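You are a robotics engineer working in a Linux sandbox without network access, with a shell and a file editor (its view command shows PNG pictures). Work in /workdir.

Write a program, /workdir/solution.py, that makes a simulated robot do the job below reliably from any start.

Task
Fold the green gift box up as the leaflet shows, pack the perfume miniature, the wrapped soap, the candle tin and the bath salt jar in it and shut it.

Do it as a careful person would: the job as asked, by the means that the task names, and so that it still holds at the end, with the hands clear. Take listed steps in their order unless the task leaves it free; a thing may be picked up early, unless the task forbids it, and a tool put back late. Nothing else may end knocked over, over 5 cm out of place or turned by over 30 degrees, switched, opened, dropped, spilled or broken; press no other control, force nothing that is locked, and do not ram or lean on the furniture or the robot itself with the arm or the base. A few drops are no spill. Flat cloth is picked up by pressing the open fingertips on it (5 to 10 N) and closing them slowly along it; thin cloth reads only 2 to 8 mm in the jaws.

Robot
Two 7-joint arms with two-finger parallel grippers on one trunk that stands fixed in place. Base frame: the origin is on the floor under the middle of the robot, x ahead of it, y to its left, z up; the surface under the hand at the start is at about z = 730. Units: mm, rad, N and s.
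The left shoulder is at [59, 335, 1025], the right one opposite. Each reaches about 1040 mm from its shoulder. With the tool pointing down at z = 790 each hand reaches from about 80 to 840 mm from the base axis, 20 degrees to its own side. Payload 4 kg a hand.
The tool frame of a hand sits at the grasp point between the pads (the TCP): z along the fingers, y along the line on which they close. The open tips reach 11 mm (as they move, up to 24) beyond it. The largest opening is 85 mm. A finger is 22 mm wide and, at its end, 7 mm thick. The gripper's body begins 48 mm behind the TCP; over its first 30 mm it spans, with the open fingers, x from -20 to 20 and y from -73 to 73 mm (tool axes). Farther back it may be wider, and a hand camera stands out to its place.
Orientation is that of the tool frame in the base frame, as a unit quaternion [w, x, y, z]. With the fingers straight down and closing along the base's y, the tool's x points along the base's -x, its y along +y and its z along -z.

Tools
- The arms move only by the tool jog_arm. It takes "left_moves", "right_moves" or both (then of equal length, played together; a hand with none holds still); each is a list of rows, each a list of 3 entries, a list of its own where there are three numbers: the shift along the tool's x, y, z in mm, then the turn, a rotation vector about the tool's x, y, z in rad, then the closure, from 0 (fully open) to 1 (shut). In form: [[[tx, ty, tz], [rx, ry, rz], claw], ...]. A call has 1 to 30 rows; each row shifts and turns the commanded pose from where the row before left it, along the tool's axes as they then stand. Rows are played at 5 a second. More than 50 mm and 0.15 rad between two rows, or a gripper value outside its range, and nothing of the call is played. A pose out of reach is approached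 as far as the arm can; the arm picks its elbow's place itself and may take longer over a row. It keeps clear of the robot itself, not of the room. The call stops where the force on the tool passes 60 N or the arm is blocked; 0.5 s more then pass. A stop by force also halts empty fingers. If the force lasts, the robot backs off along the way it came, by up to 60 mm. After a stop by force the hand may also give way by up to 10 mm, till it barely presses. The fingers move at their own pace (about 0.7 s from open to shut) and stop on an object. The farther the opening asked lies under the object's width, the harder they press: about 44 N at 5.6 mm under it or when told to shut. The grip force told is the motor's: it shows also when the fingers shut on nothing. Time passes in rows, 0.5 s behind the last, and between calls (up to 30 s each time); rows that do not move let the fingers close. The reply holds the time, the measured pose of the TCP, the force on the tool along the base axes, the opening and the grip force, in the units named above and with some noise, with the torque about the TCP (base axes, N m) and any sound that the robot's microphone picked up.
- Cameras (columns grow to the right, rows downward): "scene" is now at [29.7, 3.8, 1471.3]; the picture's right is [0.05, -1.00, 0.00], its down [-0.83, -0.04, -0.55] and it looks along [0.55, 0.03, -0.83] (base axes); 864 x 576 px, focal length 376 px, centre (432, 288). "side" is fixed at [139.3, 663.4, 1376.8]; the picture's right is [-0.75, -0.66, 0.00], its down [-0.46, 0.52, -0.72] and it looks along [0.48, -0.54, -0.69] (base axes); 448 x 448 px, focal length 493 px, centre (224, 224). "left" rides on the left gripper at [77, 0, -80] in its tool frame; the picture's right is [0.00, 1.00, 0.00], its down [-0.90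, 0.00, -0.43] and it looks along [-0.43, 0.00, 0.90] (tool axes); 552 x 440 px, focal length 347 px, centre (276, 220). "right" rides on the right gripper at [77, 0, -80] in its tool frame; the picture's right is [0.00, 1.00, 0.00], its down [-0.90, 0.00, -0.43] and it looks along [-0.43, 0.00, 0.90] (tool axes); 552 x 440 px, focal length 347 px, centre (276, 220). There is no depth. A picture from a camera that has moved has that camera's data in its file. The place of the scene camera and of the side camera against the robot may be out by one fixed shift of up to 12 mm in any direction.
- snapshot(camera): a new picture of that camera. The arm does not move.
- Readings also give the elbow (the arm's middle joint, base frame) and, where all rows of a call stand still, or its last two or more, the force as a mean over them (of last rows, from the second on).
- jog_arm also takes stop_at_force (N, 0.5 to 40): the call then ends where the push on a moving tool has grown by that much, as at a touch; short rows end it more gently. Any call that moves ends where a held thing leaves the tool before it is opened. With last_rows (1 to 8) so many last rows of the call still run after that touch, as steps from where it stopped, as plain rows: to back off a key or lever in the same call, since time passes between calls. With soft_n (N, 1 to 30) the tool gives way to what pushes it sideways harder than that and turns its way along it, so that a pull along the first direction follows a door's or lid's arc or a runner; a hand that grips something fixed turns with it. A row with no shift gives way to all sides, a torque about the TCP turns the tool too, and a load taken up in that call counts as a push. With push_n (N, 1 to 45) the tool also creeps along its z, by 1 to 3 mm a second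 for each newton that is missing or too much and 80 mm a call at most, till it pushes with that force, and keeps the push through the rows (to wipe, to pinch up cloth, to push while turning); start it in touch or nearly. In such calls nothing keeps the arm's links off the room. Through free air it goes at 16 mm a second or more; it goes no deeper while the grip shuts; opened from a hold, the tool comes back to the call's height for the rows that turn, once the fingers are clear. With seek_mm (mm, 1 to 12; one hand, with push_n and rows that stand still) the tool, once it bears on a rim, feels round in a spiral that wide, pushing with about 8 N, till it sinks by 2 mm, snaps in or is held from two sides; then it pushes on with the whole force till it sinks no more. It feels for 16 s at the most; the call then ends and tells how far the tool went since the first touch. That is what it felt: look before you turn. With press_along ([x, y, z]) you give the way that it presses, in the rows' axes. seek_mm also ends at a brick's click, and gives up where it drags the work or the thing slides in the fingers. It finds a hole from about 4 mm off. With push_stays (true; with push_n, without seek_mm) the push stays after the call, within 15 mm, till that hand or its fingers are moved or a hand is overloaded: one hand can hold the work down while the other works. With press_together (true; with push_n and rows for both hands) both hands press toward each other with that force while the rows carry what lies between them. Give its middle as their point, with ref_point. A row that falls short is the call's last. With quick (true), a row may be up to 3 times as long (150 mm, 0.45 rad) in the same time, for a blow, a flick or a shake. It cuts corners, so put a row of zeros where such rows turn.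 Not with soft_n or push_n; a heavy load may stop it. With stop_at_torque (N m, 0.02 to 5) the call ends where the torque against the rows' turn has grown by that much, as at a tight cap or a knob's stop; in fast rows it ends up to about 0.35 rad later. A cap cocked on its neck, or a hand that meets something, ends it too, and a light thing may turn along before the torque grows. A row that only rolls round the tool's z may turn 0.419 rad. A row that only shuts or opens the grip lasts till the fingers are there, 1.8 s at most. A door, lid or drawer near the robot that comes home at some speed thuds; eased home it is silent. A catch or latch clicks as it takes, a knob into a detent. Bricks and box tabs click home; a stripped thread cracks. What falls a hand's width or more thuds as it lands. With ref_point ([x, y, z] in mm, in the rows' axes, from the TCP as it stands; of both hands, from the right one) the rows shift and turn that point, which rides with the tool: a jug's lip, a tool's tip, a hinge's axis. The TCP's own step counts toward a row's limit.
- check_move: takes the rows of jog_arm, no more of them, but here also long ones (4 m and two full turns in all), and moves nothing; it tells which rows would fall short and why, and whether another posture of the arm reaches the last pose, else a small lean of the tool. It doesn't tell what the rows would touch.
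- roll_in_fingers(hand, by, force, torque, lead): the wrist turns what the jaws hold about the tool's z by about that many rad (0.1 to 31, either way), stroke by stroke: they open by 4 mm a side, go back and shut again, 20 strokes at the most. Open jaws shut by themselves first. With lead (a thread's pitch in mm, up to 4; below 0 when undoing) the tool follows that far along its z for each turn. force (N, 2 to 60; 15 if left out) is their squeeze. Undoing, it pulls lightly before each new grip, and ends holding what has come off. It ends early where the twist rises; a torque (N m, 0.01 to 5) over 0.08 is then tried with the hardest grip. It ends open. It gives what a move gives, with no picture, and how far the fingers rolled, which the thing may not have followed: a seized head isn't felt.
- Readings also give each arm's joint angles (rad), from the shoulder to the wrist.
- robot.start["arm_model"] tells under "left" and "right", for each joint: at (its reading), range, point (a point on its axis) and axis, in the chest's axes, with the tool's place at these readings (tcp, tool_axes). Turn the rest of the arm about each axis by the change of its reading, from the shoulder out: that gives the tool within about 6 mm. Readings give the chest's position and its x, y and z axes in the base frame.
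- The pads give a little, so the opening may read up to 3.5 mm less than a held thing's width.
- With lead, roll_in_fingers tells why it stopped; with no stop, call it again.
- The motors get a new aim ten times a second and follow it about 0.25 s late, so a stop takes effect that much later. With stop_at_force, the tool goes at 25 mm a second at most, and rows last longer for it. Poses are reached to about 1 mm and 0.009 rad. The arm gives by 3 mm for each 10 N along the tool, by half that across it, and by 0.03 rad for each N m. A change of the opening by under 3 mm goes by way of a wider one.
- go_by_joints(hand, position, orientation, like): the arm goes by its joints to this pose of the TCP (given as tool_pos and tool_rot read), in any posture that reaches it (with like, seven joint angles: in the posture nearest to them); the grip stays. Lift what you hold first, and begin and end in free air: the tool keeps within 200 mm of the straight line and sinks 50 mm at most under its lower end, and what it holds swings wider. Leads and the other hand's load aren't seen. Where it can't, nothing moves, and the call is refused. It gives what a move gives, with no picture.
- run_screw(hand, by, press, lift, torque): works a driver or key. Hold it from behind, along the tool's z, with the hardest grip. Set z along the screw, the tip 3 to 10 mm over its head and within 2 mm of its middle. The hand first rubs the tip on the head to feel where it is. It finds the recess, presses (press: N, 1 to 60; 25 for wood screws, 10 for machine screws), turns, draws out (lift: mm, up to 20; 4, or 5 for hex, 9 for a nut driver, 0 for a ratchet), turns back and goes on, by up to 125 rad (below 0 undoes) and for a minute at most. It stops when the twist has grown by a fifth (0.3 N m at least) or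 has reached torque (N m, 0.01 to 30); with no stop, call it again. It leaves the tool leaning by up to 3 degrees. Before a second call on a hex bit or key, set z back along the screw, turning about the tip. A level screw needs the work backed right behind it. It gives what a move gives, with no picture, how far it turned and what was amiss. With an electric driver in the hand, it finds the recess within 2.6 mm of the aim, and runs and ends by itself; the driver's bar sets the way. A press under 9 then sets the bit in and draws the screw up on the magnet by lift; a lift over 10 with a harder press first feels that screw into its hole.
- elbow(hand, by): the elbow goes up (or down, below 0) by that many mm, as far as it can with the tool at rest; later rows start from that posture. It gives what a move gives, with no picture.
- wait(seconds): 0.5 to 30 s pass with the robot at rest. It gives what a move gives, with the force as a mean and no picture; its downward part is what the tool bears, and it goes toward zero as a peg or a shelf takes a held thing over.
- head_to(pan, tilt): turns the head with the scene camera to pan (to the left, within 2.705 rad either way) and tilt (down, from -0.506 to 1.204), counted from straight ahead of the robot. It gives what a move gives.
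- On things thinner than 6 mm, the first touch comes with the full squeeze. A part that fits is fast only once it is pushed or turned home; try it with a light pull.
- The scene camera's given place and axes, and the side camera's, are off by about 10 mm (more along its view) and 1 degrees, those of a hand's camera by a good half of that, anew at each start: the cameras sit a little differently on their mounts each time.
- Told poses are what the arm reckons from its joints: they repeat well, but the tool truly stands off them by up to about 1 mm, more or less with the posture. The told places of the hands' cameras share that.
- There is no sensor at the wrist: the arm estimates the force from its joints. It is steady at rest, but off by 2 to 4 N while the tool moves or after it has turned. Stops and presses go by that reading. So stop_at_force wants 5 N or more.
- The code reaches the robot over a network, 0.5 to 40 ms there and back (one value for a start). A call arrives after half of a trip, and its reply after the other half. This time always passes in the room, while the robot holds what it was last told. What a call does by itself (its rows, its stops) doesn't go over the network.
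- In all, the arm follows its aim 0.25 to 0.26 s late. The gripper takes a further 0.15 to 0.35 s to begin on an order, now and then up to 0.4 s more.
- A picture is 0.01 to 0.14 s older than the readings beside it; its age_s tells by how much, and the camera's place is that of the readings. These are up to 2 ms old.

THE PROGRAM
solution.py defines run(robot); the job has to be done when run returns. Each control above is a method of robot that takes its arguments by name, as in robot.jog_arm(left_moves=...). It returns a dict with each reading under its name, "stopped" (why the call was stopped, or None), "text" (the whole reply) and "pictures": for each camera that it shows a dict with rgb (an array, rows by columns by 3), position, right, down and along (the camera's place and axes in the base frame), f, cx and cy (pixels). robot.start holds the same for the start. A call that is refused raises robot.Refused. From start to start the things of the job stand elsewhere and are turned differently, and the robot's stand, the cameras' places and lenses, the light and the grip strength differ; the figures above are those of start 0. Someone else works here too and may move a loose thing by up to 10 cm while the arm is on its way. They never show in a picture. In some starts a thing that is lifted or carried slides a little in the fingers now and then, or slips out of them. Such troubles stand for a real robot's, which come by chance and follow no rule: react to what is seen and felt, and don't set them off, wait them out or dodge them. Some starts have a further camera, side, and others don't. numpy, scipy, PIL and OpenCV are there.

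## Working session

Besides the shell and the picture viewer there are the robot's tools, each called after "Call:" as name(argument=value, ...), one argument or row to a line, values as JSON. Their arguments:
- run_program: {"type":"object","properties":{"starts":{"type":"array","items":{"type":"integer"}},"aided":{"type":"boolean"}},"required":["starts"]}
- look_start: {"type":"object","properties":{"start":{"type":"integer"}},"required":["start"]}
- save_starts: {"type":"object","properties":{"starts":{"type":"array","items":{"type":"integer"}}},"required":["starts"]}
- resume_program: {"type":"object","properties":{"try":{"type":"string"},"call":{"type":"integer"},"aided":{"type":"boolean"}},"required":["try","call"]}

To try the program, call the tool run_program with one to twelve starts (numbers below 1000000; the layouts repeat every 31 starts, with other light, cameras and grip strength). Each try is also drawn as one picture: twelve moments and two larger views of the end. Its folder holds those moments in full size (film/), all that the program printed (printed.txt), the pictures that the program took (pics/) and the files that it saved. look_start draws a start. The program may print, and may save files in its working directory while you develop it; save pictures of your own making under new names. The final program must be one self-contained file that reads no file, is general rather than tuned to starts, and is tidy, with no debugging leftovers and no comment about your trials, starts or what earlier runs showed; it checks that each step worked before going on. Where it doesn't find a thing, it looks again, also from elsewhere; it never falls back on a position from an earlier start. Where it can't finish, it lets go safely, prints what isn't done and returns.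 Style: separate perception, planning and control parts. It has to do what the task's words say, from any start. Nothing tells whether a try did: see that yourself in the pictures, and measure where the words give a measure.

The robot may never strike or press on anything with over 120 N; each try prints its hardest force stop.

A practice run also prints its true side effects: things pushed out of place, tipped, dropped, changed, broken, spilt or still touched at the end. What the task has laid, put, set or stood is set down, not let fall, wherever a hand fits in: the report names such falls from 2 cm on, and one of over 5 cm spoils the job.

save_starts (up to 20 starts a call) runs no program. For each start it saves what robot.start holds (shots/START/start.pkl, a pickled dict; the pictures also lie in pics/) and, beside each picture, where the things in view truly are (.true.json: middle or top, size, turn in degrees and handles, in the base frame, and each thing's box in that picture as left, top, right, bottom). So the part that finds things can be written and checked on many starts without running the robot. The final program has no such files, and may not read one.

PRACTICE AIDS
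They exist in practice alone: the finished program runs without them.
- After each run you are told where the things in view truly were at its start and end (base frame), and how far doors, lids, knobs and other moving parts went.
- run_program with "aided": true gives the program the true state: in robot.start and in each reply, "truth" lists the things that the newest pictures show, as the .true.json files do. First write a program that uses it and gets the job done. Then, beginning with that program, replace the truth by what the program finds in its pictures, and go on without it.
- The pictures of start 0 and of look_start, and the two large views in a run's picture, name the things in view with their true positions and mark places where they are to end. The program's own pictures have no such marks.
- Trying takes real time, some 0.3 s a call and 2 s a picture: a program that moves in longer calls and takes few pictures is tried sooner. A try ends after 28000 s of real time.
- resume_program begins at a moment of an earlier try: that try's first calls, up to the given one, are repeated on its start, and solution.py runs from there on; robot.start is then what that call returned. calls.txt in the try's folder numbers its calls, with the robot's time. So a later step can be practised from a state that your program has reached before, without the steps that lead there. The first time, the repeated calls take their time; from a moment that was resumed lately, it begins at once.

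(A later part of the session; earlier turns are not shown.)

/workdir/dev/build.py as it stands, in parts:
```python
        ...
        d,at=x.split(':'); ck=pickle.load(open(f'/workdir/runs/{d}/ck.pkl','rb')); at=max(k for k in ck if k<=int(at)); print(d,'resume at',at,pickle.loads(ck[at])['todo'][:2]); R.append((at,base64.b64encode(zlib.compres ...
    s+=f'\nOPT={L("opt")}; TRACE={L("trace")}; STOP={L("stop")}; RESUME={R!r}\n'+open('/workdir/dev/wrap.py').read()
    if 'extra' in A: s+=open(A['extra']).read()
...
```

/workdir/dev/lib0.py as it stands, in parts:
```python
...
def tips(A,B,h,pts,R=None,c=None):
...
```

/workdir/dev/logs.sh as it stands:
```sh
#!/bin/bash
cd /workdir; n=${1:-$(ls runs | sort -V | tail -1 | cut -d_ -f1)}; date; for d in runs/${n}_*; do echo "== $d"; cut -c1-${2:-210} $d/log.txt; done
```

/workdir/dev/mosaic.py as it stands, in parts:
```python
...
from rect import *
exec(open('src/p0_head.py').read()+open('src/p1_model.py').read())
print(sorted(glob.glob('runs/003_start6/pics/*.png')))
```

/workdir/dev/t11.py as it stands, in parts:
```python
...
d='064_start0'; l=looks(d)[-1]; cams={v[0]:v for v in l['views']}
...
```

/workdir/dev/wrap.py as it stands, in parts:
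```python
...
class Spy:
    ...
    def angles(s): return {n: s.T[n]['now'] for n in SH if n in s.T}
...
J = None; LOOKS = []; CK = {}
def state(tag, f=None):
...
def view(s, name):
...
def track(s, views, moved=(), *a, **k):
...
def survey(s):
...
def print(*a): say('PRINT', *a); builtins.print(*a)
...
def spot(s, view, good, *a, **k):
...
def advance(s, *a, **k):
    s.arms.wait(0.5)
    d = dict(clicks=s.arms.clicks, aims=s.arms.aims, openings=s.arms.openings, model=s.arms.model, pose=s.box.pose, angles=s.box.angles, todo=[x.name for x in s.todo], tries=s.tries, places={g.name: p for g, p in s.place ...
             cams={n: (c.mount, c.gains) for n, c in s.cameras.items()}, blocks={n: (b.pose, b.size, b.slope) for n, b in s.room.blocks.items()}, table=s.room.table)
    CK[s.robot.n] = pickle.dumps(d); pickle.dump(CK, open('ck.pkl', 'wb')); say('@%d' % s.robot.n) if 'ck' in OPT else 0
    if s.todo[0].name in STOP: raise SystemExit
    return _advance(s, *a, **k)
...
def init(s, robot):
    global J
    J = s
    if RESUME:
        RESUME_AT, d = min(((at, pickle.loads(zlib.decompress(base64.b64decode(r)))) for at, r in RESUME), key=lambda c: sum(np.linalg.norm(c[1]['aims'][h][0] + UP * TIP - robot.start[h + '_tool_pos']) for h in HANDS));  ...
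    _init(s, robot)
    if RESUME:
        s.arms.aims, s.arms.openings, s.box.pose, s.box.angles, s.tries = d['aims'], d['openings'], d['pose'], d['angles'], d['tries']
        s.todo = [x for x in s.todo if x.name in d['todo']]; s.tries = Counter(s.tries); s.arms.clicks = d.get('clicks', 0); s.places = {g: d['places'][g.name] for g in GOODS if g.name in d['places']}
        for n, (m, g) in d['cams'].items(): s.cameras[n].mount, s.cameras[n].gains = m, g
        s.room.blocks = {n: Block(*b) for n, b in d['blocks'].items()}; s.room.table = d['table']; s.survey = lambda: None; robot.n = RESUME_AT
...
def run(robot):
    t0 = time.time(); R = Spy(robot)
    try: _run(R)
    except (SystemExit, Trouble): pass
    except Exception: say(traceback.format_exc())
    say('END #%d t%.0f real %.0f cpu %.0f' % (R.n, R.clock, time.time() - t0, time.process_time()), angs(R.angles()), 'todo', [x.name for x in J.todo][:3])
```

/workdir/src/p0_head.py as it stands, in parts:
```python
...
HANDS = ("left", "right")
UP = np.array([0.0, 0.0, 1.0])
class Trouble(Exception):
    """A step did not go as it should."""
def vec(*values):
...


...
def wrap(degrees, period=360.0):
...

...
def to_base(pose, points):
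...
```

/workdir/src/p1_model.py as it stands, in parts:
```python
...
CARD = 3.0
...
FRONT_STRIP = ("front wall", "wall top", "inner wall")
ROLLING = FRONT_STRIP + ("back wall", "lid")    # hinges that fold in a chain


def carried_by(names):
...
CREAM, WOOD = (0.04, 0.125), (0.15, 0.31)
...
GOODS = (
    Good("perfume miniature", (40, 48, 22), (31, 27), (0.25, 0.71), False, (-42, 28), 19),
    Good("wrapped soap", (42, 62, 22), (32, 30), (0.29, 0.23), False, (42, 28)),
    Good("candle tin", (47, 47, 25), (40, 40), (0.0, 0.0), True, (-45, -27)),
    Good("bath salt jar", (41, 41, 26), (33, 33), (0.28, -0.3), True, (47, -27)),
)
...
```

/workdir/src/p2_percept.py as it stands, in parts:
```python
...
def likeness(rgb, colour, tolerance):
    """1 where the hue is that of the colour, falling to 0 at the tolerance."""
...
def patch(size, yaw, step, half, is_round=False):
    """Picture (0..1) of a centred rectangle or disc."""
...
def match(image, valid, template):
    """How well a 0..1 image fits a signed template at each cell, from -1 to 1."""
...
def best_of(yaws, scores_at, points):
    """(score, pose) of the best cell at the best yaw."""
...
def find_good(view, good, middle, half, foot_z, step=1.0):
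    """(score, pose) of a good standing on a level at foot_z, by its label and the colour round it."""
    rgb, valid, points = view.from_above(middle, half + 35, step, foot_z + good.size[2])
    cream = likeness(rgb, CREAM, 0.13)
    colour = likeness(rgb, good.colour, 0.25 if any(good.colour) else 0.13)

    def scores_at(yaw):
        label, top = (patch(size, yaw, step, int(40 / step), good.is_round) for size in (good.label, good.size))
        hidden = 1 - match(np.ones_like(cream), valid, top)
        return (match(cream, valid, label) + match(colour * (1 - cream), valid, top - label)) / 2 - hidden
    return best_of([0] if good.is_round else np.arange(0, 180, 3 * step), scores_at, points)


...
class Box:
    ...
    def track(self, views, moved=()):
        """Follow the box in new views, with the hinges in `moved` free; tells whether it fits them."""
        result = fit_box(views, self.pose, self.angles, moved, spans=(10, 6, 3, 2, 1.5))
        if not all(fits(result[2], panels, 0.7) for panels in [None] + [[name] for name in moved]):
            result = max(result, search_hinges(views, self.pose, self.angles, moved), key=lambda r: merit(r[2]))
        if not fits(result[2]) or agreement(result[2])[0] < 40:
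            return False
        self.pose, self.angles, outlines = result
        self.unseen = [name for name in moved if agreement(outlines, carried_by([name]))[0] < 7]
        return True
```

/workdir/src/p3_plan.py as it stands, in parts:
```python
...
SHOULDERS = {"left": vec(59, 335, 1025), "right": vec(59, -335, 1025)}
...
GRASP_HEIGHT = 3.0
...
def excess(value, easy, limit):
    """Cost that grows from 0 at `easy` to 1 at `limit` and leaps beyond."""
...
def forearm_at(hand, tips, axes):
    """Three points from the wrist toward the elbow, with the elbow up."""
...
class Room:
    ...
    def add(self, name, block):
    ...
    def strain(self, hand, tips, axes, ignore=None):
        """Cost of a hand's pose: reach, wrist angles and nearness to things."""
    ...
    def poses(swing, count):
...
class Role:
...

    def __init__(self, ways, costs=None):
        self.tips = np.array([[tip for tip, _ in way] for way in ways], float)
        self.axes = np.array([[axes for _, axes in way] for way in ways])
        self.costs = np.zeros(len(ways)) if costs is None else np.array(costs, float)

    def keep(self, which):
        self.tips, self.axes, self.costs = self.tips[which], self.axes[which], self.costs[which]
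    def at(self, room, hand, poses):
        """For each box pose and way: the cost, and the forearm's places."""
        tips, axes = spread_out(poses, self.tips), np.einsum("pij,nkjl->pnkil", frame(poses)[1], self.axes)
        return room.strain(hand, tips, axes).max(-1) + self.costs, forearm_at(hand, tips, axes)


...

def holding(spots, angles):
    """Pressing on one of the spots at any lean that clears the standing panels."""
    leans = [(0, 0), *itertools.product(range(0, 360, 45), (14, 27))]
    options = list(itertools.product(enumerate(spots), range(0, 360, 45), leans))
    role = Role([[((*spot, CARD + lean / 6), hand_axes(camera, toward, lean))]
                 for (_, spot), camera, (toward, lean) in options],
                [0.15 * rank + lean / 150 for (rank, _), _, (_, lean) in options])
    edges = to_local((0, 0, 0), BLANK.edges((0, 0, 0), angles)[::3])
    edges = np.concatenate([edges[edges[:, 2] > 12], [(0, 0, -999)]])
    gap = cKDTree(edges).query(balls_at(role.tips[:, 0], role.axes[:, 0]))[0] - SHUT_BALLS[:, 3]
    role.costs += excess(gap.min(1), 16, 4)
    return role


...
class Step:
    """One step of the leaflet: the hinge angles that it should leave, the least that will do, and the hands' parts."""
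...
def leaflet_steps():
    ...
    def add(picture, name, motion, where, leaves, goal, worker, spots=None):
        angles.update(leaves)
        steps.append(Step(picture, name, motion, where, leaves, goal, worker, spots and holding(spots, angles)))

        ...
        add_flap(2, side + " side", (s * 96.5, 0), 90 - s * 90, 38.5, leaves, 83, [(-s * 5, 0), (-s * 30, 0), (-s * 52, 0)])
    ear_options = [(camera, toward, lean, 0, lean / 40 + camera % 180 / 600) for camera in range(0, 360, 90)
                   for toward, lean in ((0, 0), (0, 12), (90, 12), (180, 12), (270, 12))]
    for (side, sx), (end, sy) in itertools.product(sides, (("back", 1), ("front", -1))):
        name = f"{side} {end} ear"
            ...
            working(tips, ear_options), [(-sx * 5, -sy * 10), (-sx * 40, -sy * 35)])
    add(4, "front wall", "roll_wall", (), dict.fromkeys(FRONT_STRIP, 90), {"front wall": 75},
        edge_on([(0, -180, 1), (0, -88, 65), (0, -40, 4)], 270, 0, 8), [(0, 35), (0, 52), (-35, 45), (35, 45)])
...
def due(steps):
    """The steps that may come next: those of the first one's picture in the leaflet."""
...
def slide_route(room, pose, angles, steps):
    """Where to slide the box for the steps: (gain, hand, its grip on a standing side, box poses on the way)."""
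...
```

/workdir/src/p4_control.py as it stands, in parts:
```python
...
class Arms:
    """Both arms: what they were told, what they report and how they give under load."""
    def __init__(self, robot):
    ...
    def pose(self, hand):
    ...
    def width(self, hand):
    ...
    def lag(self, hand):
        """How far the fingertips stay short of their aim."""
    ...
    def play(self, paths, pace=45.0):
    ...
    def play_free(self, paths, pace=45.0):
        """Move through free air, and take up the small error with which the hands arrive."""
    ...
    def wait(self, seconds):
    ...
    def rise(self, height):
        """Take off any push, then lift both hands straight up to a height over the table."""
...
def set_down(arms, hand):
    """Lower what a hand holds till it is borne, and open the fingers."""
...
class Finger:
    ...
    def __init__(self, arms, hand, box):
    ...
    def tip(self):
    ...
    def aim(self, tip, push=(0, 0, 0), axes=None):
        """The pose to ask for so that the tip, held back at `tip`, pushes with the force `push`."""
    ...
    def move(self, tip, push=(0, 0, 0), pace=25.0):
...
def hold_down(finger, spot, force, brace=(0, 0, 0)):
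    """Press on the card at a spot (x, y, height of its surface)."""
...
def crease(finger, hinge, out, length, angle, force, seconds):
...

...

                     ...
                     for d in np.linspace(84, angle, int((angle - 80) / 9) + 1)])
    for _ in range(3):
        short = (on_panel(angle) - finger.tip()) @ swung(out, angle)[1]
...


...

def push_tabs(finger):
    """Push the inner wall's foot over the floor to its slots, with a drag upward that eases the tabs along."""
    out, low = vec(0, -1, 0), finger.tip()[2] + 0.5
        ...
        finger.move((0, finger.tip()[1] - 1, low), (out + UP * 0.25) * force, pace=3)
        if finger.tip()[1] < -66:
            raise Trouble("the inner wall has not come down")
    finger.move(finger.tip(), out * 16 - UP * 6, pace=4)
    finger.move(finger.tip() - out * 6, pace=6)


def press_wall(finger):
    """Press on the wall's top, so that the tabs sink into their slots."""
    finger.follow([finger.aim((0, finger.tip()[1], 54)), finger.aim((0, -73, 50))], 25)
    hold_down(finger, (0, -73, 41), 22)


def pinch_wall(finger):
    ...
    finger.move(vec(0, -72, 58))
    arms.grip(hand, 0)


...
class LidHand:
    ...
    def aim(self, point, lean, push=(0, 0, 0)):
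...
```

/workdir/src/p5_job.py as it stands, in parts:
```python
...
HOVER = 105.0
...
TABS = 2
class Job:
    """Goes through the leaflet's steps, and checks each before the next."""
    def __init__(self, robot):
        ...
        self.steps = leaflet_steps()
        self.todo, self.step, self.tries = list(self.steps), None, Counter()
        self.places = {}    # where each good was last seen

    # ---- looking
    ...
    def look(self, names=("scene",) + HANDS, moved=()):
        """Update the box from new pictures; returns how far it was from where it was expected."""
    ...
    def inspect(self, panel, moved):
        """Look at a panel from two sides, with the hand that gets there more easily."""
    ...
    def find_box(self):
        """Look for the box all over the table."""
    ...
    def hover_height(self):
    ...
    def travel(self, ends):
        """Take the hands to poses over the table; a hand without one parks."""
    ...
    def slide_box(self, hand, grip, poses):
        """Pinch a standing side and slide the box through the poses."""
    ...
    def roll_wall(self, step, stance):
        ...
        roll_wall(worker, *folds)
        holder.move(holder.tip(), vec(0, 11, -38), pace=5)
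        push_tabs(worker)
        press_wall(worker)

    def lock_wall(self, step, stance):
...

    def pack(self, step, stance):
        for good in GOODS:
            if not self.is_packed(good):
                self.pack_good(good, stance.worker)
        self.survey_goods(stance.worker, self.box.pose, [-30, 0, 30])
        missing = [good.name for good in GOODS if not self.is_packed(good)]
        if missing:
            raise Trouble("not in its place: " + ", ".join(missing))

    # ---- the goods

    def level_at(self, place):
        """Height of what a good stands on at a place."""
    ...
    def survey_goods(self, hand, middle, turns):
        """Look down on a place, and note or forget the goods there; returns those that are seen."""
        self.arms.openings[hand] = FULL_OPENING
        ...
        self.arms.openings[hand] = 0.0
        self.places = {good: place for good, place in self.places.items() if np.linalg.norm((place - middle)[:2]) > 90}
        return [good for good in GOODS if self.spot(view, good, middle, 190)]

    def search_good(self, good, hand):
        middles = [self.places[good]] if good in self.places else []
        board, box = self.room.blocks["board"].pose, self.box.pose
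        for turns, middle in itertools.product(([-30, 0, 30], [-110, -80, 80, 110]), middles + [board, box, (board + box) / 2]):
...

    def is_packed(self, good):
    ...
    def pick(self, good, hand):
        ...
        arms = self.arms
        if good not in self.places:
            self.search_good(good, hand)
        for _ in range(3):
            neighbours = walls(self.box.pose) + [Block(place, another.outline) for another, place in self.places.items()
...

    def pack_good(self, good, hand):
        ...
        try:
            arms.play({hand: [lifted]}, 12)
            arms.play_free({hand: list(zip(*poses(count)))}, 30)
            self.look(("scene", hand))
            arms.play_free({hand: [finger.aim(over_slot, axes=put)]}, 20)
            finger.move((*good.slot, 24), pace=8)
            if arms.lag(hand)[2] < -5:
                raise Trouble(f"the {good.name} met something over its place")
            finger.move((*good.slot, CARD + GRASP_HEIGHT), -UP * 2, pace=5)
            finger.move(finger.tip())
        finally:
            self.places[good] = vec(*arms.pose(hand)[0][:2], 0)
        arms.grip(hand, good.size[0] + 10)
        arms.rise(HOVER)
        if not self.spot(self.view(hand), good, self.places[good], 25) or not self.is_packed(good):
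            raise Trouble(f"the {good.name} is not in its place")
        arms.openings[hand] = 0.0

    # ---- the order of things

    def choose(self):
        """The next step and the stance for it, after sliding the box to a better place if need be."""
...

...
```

```bash
cd /workdir && python3 - <<'E'
s=open('src/p2_percept.py').read()
a=s.index('    cream = likeness(rgb, CREAM, 0.13)'); b=s.index('    return best_of([0] if good.is_round')
s=s[:a]+'''    pale, cream = likeness(rgb, np.divide(CREAM, 2), 0.2), likeness(rgb, CREAM, 0.13)
    colour = likeness(rgb, good.colour, 0.25 if any(good.colour) else 0.13) * (1 - cream)

    def scores_at(yaw):
        label, top, halo = (patch(size, yaw, step, int(42 / step), good.is_round)
                            for size in (good.label, good.size, np.add(good.size, 10)))
        scores = (match(pale if any(good.colour) else cream, valid, label) + match(colour, valid, top - label)) / 2
        if not any(good.colour):    # in strong light bare metal and label look alike
            scores = np.maximum(scores, np.minimum(match(pale, valid, top), -match(pale, valid, halo - top)))
        return scores - 1 + match(np.ones_like(pale), valid, top)
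'''+s[b:]
s=s.replace('''        self.pose, self.angles, outlines = result
''','''        self.pose, self.angles, outlines = result
        if self.angles.get("front wall", 0) > ROLLED:
            self.angles.update(dict.fromkeys(FRONT_STRIP, 90))
''')
open('src/p2_percept.py','w').write(s)
s=open('src/p1_model.py').read()
s=s.replace('''# hinges that fold in a chain
''','''# hinges that fold in a chain
ROLLED = 75.0   # the front wall stays steeper than this only when the inner wall is down behind it
''')
open('src/p1_model.py','w').write(s)

s=open('src/p3_plan.py').read()
s=s.replace('''        self.costs = np.zeros(len(ways)) if costs is None else np.array(costs, float)
''','''        self.costs = np.zeros(len(ways)) if costs is None else np.array(costs, float)
        self.farthest = farthest
''')
s=s.replace('''    def __init__(self, ways, costs=None):
''','''    def __init__(self, ways, costs=None, farthest=1200):
''')
s=s.replace('''        return room.strain(hand, tips, axes).max(-1) + self.costs, forearm_at(hand, tips, axes)''','''        lever = np.linalg.norm((tips[..., 0, :] - SHOULDERS[hand])[..., :2], axis=-1)
        return (room.strain(hand, tips, axes).max(-1) + self.costs + excess(lever, self.farthest - 170, self.farthest),
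                forearm_at(hand, tips, axes))''')
s=s.replace('''def holding(spots, angles):
    """Pressing on one of the spots at any lean that clears the standing panels."""''','''def holding(spots, angles, farthest):
    """Pressing on one of the spots at any lean that clears the standing panels; a far hand can't press hard."""''')
s=s.replace('''[0.15 * rank + lean / 150 for (rank, _), _, (_, lean) in options])''','''[0.15 * rank + lean / 150 for (rank, _), _, (_, lean) in options], farthest)''')
s=s.replace('''        steps.append(Step(picture, name, motion, where, leaves, goal, worker, spots and holding(spots, angles)))''','''        helper = spots and holding(spots, angles, {"roll_wall": 710, "raise_flap": 790}.get(motion, 1200))
        steps.append(Step(picture, name, motion, where, leaves, goal, worker, helper))''')
s=s.replace('{"front wall": 75}','{"front wall": ROLLED}')
open('src/p3_plan.py','w').write(s)

s=open('src/p4_control.py').read()
s=s.replace('''        if finger.tip()[1] < -66:
            raise Trouble("the inner wall has not come down")
''','''        if finger.tip()[1] < -66:   # the box is sliding
            break
''')
s=s.replace('''    finger.move(finger.tip(), out * 16 - UP * 6, pace=4)
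    finger.move(finger.tip() - out * 6, pace=6)
''','''    else:
        finger.move(finger.tip(), out * 16 - UP * 6, pace=4)
    wall = min(finger.tip()[1] - 14, -73)
    finger.move(finger.tip() - out * 6, pace=6)
    return wall
''')
s=s.replace('''def push_tabs(finger):
    """Push the inner wall's foot over the floor to its slots, with a drag upward that eases the tabs along."""''','''def push_tabs(finger):
    """Push the inner wall's foot to its slots, with a drag upward that eases the tabs along; returns the wall's y."""''')
s=s.replace('''def press_wall(finger):''','''def press_wall(finger, wall=-73):''')
s=s.replace('''finger.aim((0, -73, 50))], 25)
    hold_down(finger, (0, -73, 41), 22)''','''finger.aim((0, wall, 50))], 25)
    hold_down(finger, (0, wall, 41), 22)''')
open('src/p4_control.py','w').write(s)

s=open('src/p5_job.py').read()
s=s.replace('''        holder.move(holder.tip(), vec(0, 11, -38), pace=5)
        push_tabs(worker)
        press_wall(worker)
''','''        holder.move(holder.tip(), vec(0, 10, -36), pace=5)
        press_wall(worker, push_tabs(worker))
''')
s=s.replace('''        press_wall(finger)
        if self.arms.clicks < TABS:
            raise Trouble("the tabs have not clicked home")
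''','''        press_wall(finger)
''')
s=s.replace('''        self.todo, self.step, self.tries = list(self.steps), None, Counter()
        self.places = {}    # where each good was last seen
''','''        self.step, self.tries = None, Counter()
        self.places = {}    # where each good was last seen
        self.holder = None  # the hand that has a good in its fingers
''')
a=s.index('    def pack(self'); b=s.index('    # ---- the goods')
s=s[:a]+'''    def pack(self, step, stance):
        for good in GOODS:
            if good not in self.places:
                self.search_good(good, stance.worker)
            if not self.is_packed(good):
                self.pack_good(good, stance.worker)
        seen = self.survey_goods(stance.worker, self.box.pose, [-30, 0, 30])
        for good in GOODS:
            if good not in seen:
                self.search_good(good, stance.worker)

'''+s[b:]
s=s.replace('''        self.places = {good: place for good, place in self.places.items() if np.linalg.norm((place - middle)[:2]) > 90}
''','')
s=s.replace('''"""Look down on a place, and note or forget the goods there; returns those that are seen."""''','''"""Look down on a place, and note the goods there; returns those that are seen."""''')
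s=s.replace('''        middles = [self.places[good]] if good in self.places else []
''','''        middles = [self.places.pop(good)] if good in self.places else []
''')
s=s.replace('''        if good not in self.places:
            self.search_good(good, hand)
        for _ in range(3):''','''        for _ in range(3):''')
s=s.replace('''        arms.grip(hand, 0)
        if abs(arms.width(hand) - good.size[0] + 1.5) > 5:''','''        self.holder = hand
        arms.grip(hand, 0)
        if abs(arms.width(hand) - good.size[0] + 1.5) > 5:''')
a=s.index('        try:\n            arms.play({hand: [lifted]}'); b=s.index('    # ---- the order of things')
s=s[:a]+'''        arms.play({hand: [lifted]}, 12)
        arms.play_free({hand: list(zip(*poses(count)))}, 30)
        self.look(("scene", hand))
        arms.play_free({hand: [finger.aim(over_slot, axes=put)]}, 20)
        finger.move((*good.slot, 24), pace=8)
        if arms.lag(hand)[2] < -5:
            raise Trouble(f"the {good.name} met something over its place")
        finger.move((*good.slot, CARD + GRASP_HEIGHT), -UP * 2, pace=5)
        finger.move(finger.tip())
        arms.grip(hand, good.size[0] + 10)
        self.held, self.places[good] = None, to_base(self.box.pose, (*good.slot, 0))
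        arms.rise(HOVER)
        if not self.spot(self.view(hand), good, self.places[good], 25):
            self.search_good(good, hand)
        arms.openings[hand] = 0.0
        if not self.is_packed(good):
            raise Trouble(f"the {good.name} is not in its place")

'''+s[b:]
s=s.replace('self.holder = hand','self.held = hand, good').replace("self.holder = None  # the hand that has a good in its fingers","self.held = None    # a hand and the good that it has closed on")
a=s.index('    def choose(self)')
s=s[:a]+'''    def fault(self, step):
        """What is still amiss about a step, if anything."""
        for panel, least in step.goal.items():
            if self.box.angles.get(panel, 0) < least:
                return f"the {panel} stands at {self.box.angles.get(panel, 0):.0f} degrees"
        if step.motion == "lock_wall" and self.arms.clicks < TABS:
            return "the tabs have not clicked home"
        if step.motion == "pack" and not all(map(self.is_packed, GOODS)):
            return "not all the goods are in their places"
        return None

    def todo(self):
        return [step for step in self.steps if self.fault(step)]

    def choose(self):
        """The next step and the stance for it, after sliding the box to a better place if need be."""
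        def easiest():
            return min(((step, step.stance(self.room, self.box.pose)) for step in due(self.todo())),
                       key=lambda choice: choice[1].cost)
        step, stance = easiest()
        if stance.cost > 1.4:
            gain, *route = slide_route(self.room, self.box.pose, self.box.angles, self.todo())
            if gain > 0.7:
                self.slide_box(*route)
                step, stance = easiest()
        return step, stance

    def take_stock(self):
        """See how the box stands after a step; look closer, or all over the table, where that isn't clear."""
        moved, goal = (self.step.leaves, self.step.goal) if self.step else ({}, {})
        found = self.box.track([self.view(name) for name in self.cameras], moved)
        doubtful = [panel for panel, least in goal.items() if panel in self.box.unseen or self.box.angles.get(panel, 0) < least]
        if not found:
            self.travel({})
            self.find_box()
        if doubtful or not found:
            self.inspect((doubtful + ["floor"])[0], moved)

    def advance(self):
        self.step = None
        self.step, stance = self.choose()
        getattr(self, self.step.motion)(self.step, stance)
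        self.box.angles.update(self.step.leaves)
        self.arms.rise(self.hover_height())
        self.take_stock()
        if self.fault(self.step):
            raise Trouble(self.fault(self.step))

    def let_go(self):
        """Set down what is held, take off any push and lift both hands clear."""
        arms = self.arms
        if self.held:
            (hand, good), self.held = self.held, None
            self.places[good] = vec(*arms.pose(hand)[0][:2], self.places[good][2])
            if arms.width(hand) > 15:
                set_down(arms, hand)
        arms.rise(HOVER + 110 * (self.step is self.steps[-1]))
        arms.wait(0.5)
        arms.aims = {hand: arms.pose(hand) for hand in HANDS}
        arms.openings = dict.fromkeys(HANDS, 0.0)

    def run(self):
        surveyed, settled = False, True
        while not settled or self.todo():
            try:
                if not settled:
                    self.let_go()
                if not surveyed:
                    self.survey()
                elif not settled:
                    self.take_stock()
                else:
                    self.advance()
                surveyed = settled = True
            except Trouble as trouble:
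                name, settled = self.step.name if self.step else None, False
                self.tries[name] += 1
                if self.tries[name] >= TRIES * (2 if name == "goods" else 1):
                    print(f"Giving up, since {trouble}. Not done:", ", ".join(step.name for step in self.todo()))
                    break
        with suppress(Trouble):
            if not settled:
                self.let_go()
            self.travel({})


def run(robot):
    Job(robot).run()
'''
open('src/p5_job.py','w').write(s)
s=open('dev/wrap.py').read()
s=s.replace("todo=[x.name for x in s.todo]","todo=[x.name for x in s.todo()]").replace("s.todo[0].name in STOP","s.todo()[0].name in STOP").replace("s.todo = [x for x in s.todo if x.name in d['todo']]; ","").replace("for x in J.todo][:3]","for x in J.todo()][:3]")
open('dev/wrap.py','w').write(s)
E
python3 dev/t11.py | cut -c1-40; (python3 dev/t4.py > v/t4.txt 2>&1 &) ; cat > dev/x3.py <<'E'
TRIES=1
def pack(s,step,stance):
    s.places.pop(GOODS[1],None); s.search_good(GOODS[1],'left'); s.pack_good(GOODS[1],'left'); raise SystemExit
Job.pack=pack
Job.todo=lambda s:[s.steps[-2]]
_g=Arms.grip
def grip(s,h,o):
    if o==0:
        s.robot.snapshot(camera=h); s.robot.snapshot(camera='scene'); state('pre')
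        _g(s,h,o); state('grip'); s.robot.snapshot(camera=h); s.wait(1); state('grip'); s.robot.snapshot(camera=h)
    else: _g(s,h,o)
Arms.grip=grip
E
python3 dev/build.py opt=ck resume=064_start0:443 extra=dev/x3.py
```

```text
415 perfume  0.26 [-46.02 -13.03] [  0.0
415 wrapped  0.85 [41.45 28.83] [ -0.02 
415 candle t 0.94 [-45.82 -23.95] [  0.0
415 bath sal 0.64 [ 46.45 -26.17] [ -0.0
423 perfume  0.75 [-40.33  29.1 ] [ -0.0
423 wrapped  0.90 [41.45 28.83] [ -0.03 
423 candle t 0.95 [-45.82 -23.95] [  0.0
423 bath sal 0.83 [ 46.45 -26.17] [ -0.0
488 perfume  0.76 [-39.78  28.27] [  0. 
488 wrapped  0.88 [41.66  8.59] [ -0.02 
488 candle t 0.95 [-50.53 -22.27] [  0.0
488 bath sal 0.84 [ 46.42 -33.38] [ -0.0
064_start0 resume at 443 ['goods', 'lid']
```

Call:
resume_program(
  try="064_start0",
  call=443,
  aided=true,
)

```text
start 0: the program ran to its end; ended at 604 s after 22 calls; force stops 0; side effects: none; picture: runs/065_start0/film.png
truly, at the start (base frame, mm): green gift box middle [542.0, 140.0, 731.0], turned 79.0 degrees; perfume miniature middle [445.0, -126.0, 749.0], turned 51.0 degrees; green gift box inside top [540.0, 140.0, 733.0], turned 79.0 degrees; wrapped soap middle [498.0, -61.0, 749.0], turned 55.0 degrees; candle tin middle [522.0, -189.0, 750.0], turned 51.0 degrees; bath salt jar middle [576.0, -124.0, 751.0], turned 51.0 degrees; goods board middle [509.0, -124.0, 734.0], turned 51.0 degrees; green gift box back wall middle [448.0, 158.0, 731.0], turned to -0.0 degrees (shut 90.0, open 0.0); green gift box right side middle [564.0, 254.0, 731.0], turned to 0.0 degrees (shut 90.0, open 0.0); green gift box right back ear middle [470.0, 271.0, 731.0], turned to 0.0 degrees (shut 90.0, open 0.0); green gift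 box front wall middle [636.0, 122.0, 731.0], turned to -0.0 degrees (shut 90.0, open 0.0); green gift box left side middle [520.0, 26.0, 731.0], turned to 0.0 degrees (shut 90.0, open 0.0); green gift box wall top middle [658.0, 118.0, 731.0], turned to -0.0 degrees (shut 90.0, open 0.0); green gift box left back ear middle [427.0, 45.0, 731.0], turned to 0.0 degrees (shut 90.0, open 0.0); green gift box right front ear middle [659.0, 235.0, 731.0], turned to 0.0 degrees (shut 90.0, open 0.0); green gift box lid middle [359.0, 175.0, 731.0], turned to 0.0 degrees (shut 90.0, open 0.0)
truly, at the end (base frame, mm): green gift box middle [526.0, 179.0, 731.0], turned 58.0 degrees; perfume miniature middle [475.0, 153.0, 744.0], turned 147.0 degrees; green gift box inside top [524.0, 180.0, 733.0], turned 58.0 degrees; wrapped soap middle [544.0, 216.0, 744.0], turned 147.0 degrees; candle tin middle [517.0, 124.0, 745.0], turned -166.0 degrees; bath salt jar middle [581.0, 197.0, 746.0], turned 14.0 degrees; green gift box lid flap middle [300.0, 322.0, 743.0], turned to 51.8 degrees (shut 90.0, open 0.0); green gift box right lid wing middle [415.0, 357.0, 746.0], turned to 95.4 degrees (shut 90.0, open 0.0); green gift box lid middle [368.0, 279.0, 732.0], turned to -0.2 degrees (shut 90.0, open 0.0); green gift box left lid wing middle [318.0, 204.0, 746.0], turned to 95.5 degrees (shut 90.0, open 0.0); green gift box right back ear middle [505.0, 280.0, 750.0], turned to 94.3 degrees (shut 90.0, open 0.0); green gift box back wall middle [445.0, 230.0, 732.0], turned to 0.1 degrees (shut 90.0, open 0.0); green gift box left back ear middle [425.0, 155.0, 750.0], turned to 93.9 degrees (shut 90.0, open 0.0); green gift box right side middle [577.0, 260.0, 751.0],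 turned to 90.7 degrees (shut 90.0, open 0.0); green gift box left side middle [474.0, 98.0, 751.0], turned to 90.6 degrees (shut 90.0, open 0.0); goods board middle [509.0, -124.0, 734.0], turned 51.0 degrees
truly, parts that move: green gift box back wall turns from 90 (shut) to 0 (open) degrees: -0 at the start, -0.3 to 0.9 on the way, 0.1 at the end; green gift box right side turns from 90 (shut) to 0 (open) degrees: 0 at the start, 0 to 160.1 on the way, 90.7 at the end; green gift box right back ear turns from 90 (shut) to 0 (open) degrees: 0 at the start, -77.1 to 164.6 on the way, 94.3 at the end; green gift box front wall turns from 90 (shut) to 0 (open) degrees: -0 at the start, -0 to 90.8 on the way, 89.2 at the end; green gift box left side turns from 90 (shut) to 0 (open) degrees: 0 at the start, 0 to 160.1 on the way, 90.6 at the end; green gift box wall top turns from 90 (shut) to 0 (open) degrees: -0 at the start, -0 to 98.5 on the way, 86.8 at the end; green gift box left back ear turns from 90 (shut) to 0 (open) degrees: 0 at the start, -77 to 164.3 on the way, 93.9 at the end; green gift box right front ear turns from 90 (shut) to 0 (open) degrees: 0 at the start, -77.1 to 158 on the way, 89.5 at the end
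Giving up, since the wrapped soap is not in the fingers. Not done: goods
```

```bash
cd /workdir && dev/logs.sh; ls runs/065*/pics | grep png; cut -c1-200 v/t4.txt
```

```text
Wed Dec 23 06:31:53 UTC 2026
== runs/065_start0
@444
 #448 t582 wrapped soap
  pre        t590 Ls91 Rs91 Lfe90 Rfe90 Lbe94 Rbe94 FW89 WT87 IW92 Lw96 |l 41.2,26.7,9.4 F0,0,0 w62.3
  grip       t592 Ls91 Rs91 Lfe90 Rfe90 Lbe94 Rbe94 FW89 WT87 IW92 Lw96 |l 40.8,27.9,8.8 F1,-1,0 w27.0
  grip       t594 Ls91 Rs91 Lfe90 Rfe90 Lbe94 Rbe94 FW89 WT87 IW92 Lw96 |l 40.9,28.0,8.8 F0,-1,0 w27.0
  !! #458 t594 the wrapped soap is not in the fingers
  trouble    t594 Ls91 Rs91 Lfe90 Rfe90 Lbe94 Rbe94 FW89 WT87 IW92 Lw96 |l 40.9,28.0,8.8 F0,-1,0 w27.0
PRINT Giving up, since the wrapped soap is not in the fingers. Not done: goods
END #465 t604 real 50 cpu 8 Ls91 Rs91 Lfe90 Rfe90 Lbe94 Rbe94 FW89 WT87 IW92 Lw96 Rw95 Fl52 todo ['goods']
489_left.png
491_left.png
493_left.png
496_left.png
497_scene.png
499_left.png
501_left.png
 0 [542,140,79] l0.3 >l[522,180,59] r0.5 l0.2 r0.3 l0.4 r0.5 r1.1 l0.0 r0.6 r0.7 l0.8 l0.2 >l[542,180,9] l0.5 12s
 1 [487,192,47] l0.4 r0.5 l0.2 r0.3 r0.3 l0.4 r0.7 l0.0 r0.7 l1.0 >l[507,52,-3] l0.6 r0.1 l0.6 7s
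 2 [658,52,102] l0.6 r0.6 r0.2 l0.5 l0.7 >r[578,12,12] r0.3 r0.5 r0.0 l0.6 l0.6 r0.7 r0.3 l0.2 9s
 3 [609,97,-39] r0.9 l1.1 l0.3 r0.4 r0.4 l1.1 >l[449,77,-69] r0.9 r0.0 r0.7 l0.9 l1.1 r0.0 >r[629,37,11] l0.4 4s
 4 [428,234,-113] l0.6 r0.7 l0.3 r0.3 r0.3 l0.6 r0.7 r0.3 l0.6 r0.8 >r[448,54,-13] l0.5 r0.0 l0.7 6s
 5 [359,200,-92] r0.5 l0.7 l0.4 r0.5 r0.5 r1.4 >r[339,40,-12] r0.9 l0.1 r0.6 l0.7 l0.8 r0.1 >l[499,220,-2] l0.4 6s
 6 [395,207,-26] l0.6 r0.6 l0.2 r0.2 r0.3 >r[415,67,-26] l0.7 r1.1 r0.0 l0.5 r0.6 l0.8 r0.0 l1.3 7s
 7 [610,54,-125] l0.4 r0.6 l0.2 r0.4 r0.4 l1.0 >l[650,-106,15] r1.3 r0.0 l0.4 r0.6 l1.1 r0.4 l1.0 1s
 8 [600,75,-109] l0.3 r0.5 l0.2 r0.4 r0.5 l0.6 >l[540,55,-99] r1.3 l0.0 >r[700,-45,51] l0.4 r0.6 l1.0 >r[540,55,-99] r0.3 >l[560,55,-139] r2.2(lid) 4s
 9 [568,151,-90] r0.4 l0.4 l0.2 r0.3 l0.4 r0.9 r1.4 l0.0 >l[528,-9,0] l0.4 l0.5 r0.5 r0.0 l0.5 11s
10 [514,169,-16] l0.5 r0.6 r0.2 l0.4 r0.5 l0.7 r1.1 l0.0 >r[334,109,-86] r0.3 l0.3 l0.4 r0.0 >r[514,189,4] l0.2 16s
11 [513,201,-7] l0.5 r0.6 l0.1 r0.2 l0.7 r1.0 r1.0 l0.0 >r[333,121,-87] r0.3 l0.3 l0.4 r0.0 >r[633,41,3] l0.2 21s
12 [619,81,-37] r1.0 l1.1 l0.3 r0.3 r0.4 l1.3 >l[579,21,13] r0.5 r0.0 l0.6 l0.6 r0.8 l0.2 l0.2 5s
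13 [645,67,-10] r1.0 >l[605,47,40] l0.7 l0.2 r0.3 r0.9 l1.2 r0.7 r0.4 l0.3 r0.6 l0.9 l0.2 >l[605,27,0] l0.1 5s
14 [582,-10,-111] l0.3 r0.4 l0.1 r0.3 r0.4 l0.7 >l[582,-30,19] r0.6 r0.0 l0.3 l0.5 r0.6 r0.2 l0.4 7s
15 [449,257,-65] r0.6 l0.9 r0.2 l0.4 l0.4 l1.4 r1.1 r0.1 >l[449,17,-5] r0.4 l0.5 l0.6 r0.0 l0.6 22s
16 [611,226,-41] r1.5 >l[511,166,-131] r0.9 l0.2 l0.3 r0.3 r0.3 r0.9 l0.2 l0.9 r0.9 r1.2 l0.5 >l[631,66,9] l0.4 6s
17 [625,83,-148] r0.9 l1.0 l0.3 l0.4 r0.4 >l[645,-37,12] l0.5 r0.9 r0.1 l0.7 r0.8 l1.3 r0.8 l0.3 3s
18 [613,75,-128] l0.5 r0.7 l0.2 r0.4 r0.5 l1.0 >l[553,-65,2] r0.5 r0.0 l0.3 r0.5 l0.6 r0.2 l0.1 5s
19 [603,121,-31] r0.9 r1.4 r0.3 l0.4 r0.5 l0.8 >l[563,21,-1] r0.4 r0.0 l0.6 r0.9 l1.0 l0.1 l0.1 6s
20 [616,8,-25] l1.0 r1.3 r0.3 l0.4 r0.5 >r[636,-72,45] l0.4 r1.3 r0.2 l0.5 r0.7 r0.9 r0.4 >r[616,-72,5] l0.3 4s
21 [603,-65,-56] r0.4 l0.6 r0.2 l0.4 l0.4 r0.8 >r[583,55,-186] l0.6 l0.0 r0.4 l0.6 r0.7 r0.7 r0.1 5s
22 [383,244,-58] r0.4 l1.1 r0.2 l0.4 l0.4 r0.7 >l[523,144,22] r0.6 l0.0 l0.9 r1.1 l1.3 l0.2 l0.9 8s
23 [401,235,4] l0.4 r0.5 r0.2 l0.3 r0.7 r0.9 r0.8 r0.0 >r[481,35,4] l0.4 r0.5 l0.8 r0.0 l0.8 23s
24 [626,190,-21] r1.0 >l[526,190,-131] r0.9 l0.2 l0.2 r0.4 r0.4 r1.0 l0.1 l1.1 r1.2 >l[626,270,-191] r0.5 l0.0 >l[646,70,-361] l0.4 7s
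25 [523,9,-81] l0.2 r0.3 l0.2 r0.3 l0.4 >l[503,-11,-101] r0.6 r1.1 l0.0 l0.9 r1.0 >r[623,-111,9] l0.4 r0.1 l0.6 2s
26 [436,199,41] l0.4 r0.5 l0.3 r0.3 r0.3 l0.4 r0.6 l0.1 r0.9 l1.1 >l[596,179,191] r0.4 l0.0 r0.9 8s
27 [458,185,-18] r0.4 l0.4 l0.1 r0.2 r0.3 l0.8 >l[498,165,52] r1.0 l0.0 r0.6 l0.8 r1.0 l0.1 >l[518,225,2] l0.4 5s
28 [552,28,-107] l0.3 r0.4 l0.2 r0.3 l0.6 >l[592,-52,13] r0.7 r0.7 r0.0 l0.4 l0.5 r0.6 r0.1 l0.2 4s
29 [502,196,-57] r0.6 l0.8 r0.1 l0.3 l0.5 r0.5 >l[522,136,53] r0.8 l0.0 r0.6 l0.7 r0.7 l0.0 >r[582,76,3] l0.1 7s
30 [513,194,-35] r0.6 r0.8 l0.2 r0.3 r0.4 l0.5 >l[593,-6,15] r0.6 r0.0 l0.5 l0.5 r0.6 r0.3 l0.2 8s
```

```bash
cd /workdir && wc -l src/* && cat dev/build.py && ls runs | tail -20
```

```text
   83 src/p0_head.py
  174 src/p1_model.py
  364 src/p2_percept.py
  413 src/p3_plan.py
  422 src/p4_control.py
  390 src/p5_job.py
 1846 total
"""build.py [final] [opt=a,b] [trace=a,b] [stop=a] [resume=DIR:CALL] [extra=file]"""
import sys,glob,pickle,zlib,base64
A=dict((a.split('=',1)+[''])[:2] for a in sys.argv[1:])
s='\n\n'.join(open(f).read().rstrip('\n')+'\n' for f in sorted(glob.glob('/workdir/src/p*.py')))
if 'final' not in A:
    L=lambda k:[x.replace('_',' ') if k=='stop' else x for x in A.get(k,'').split(',') if x]
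    R=[]
    for x in L('resume'):
        d,at=x.split(':'); ck=pickle.load(open(f'/workdir/runs/{d}/ck.pkl','rb')); at=max(k for k in ck if k<=int(at)); print(d,'resume at',at,pickle.loads(ck[at])['todo'][:2]); R.append((at,base64.b64encode(zlib.compress(ck[at])).decode()))
    s+=f'\nOPT={L("opt")}; TRACE={L("trace")}; STOP={L("stop")}; RESUME={R!r}\n'+open('/workdir/dev/wrap.py').read()
    if 'extra' in A: s+=open(A['extra']).read()
compile(s,'solution.py','exec'); open('/workdir/solution.py','w').write(s)
053_start21
054_start21
055_start1
056_start1
057_start12
057_start22
057_start7
058_start12
059_start12
060_start12
061_start12
062_start12
063_start12
064_start0
064_start2
064_start4
064_start5
064_start6
064_start9
065_start0
```

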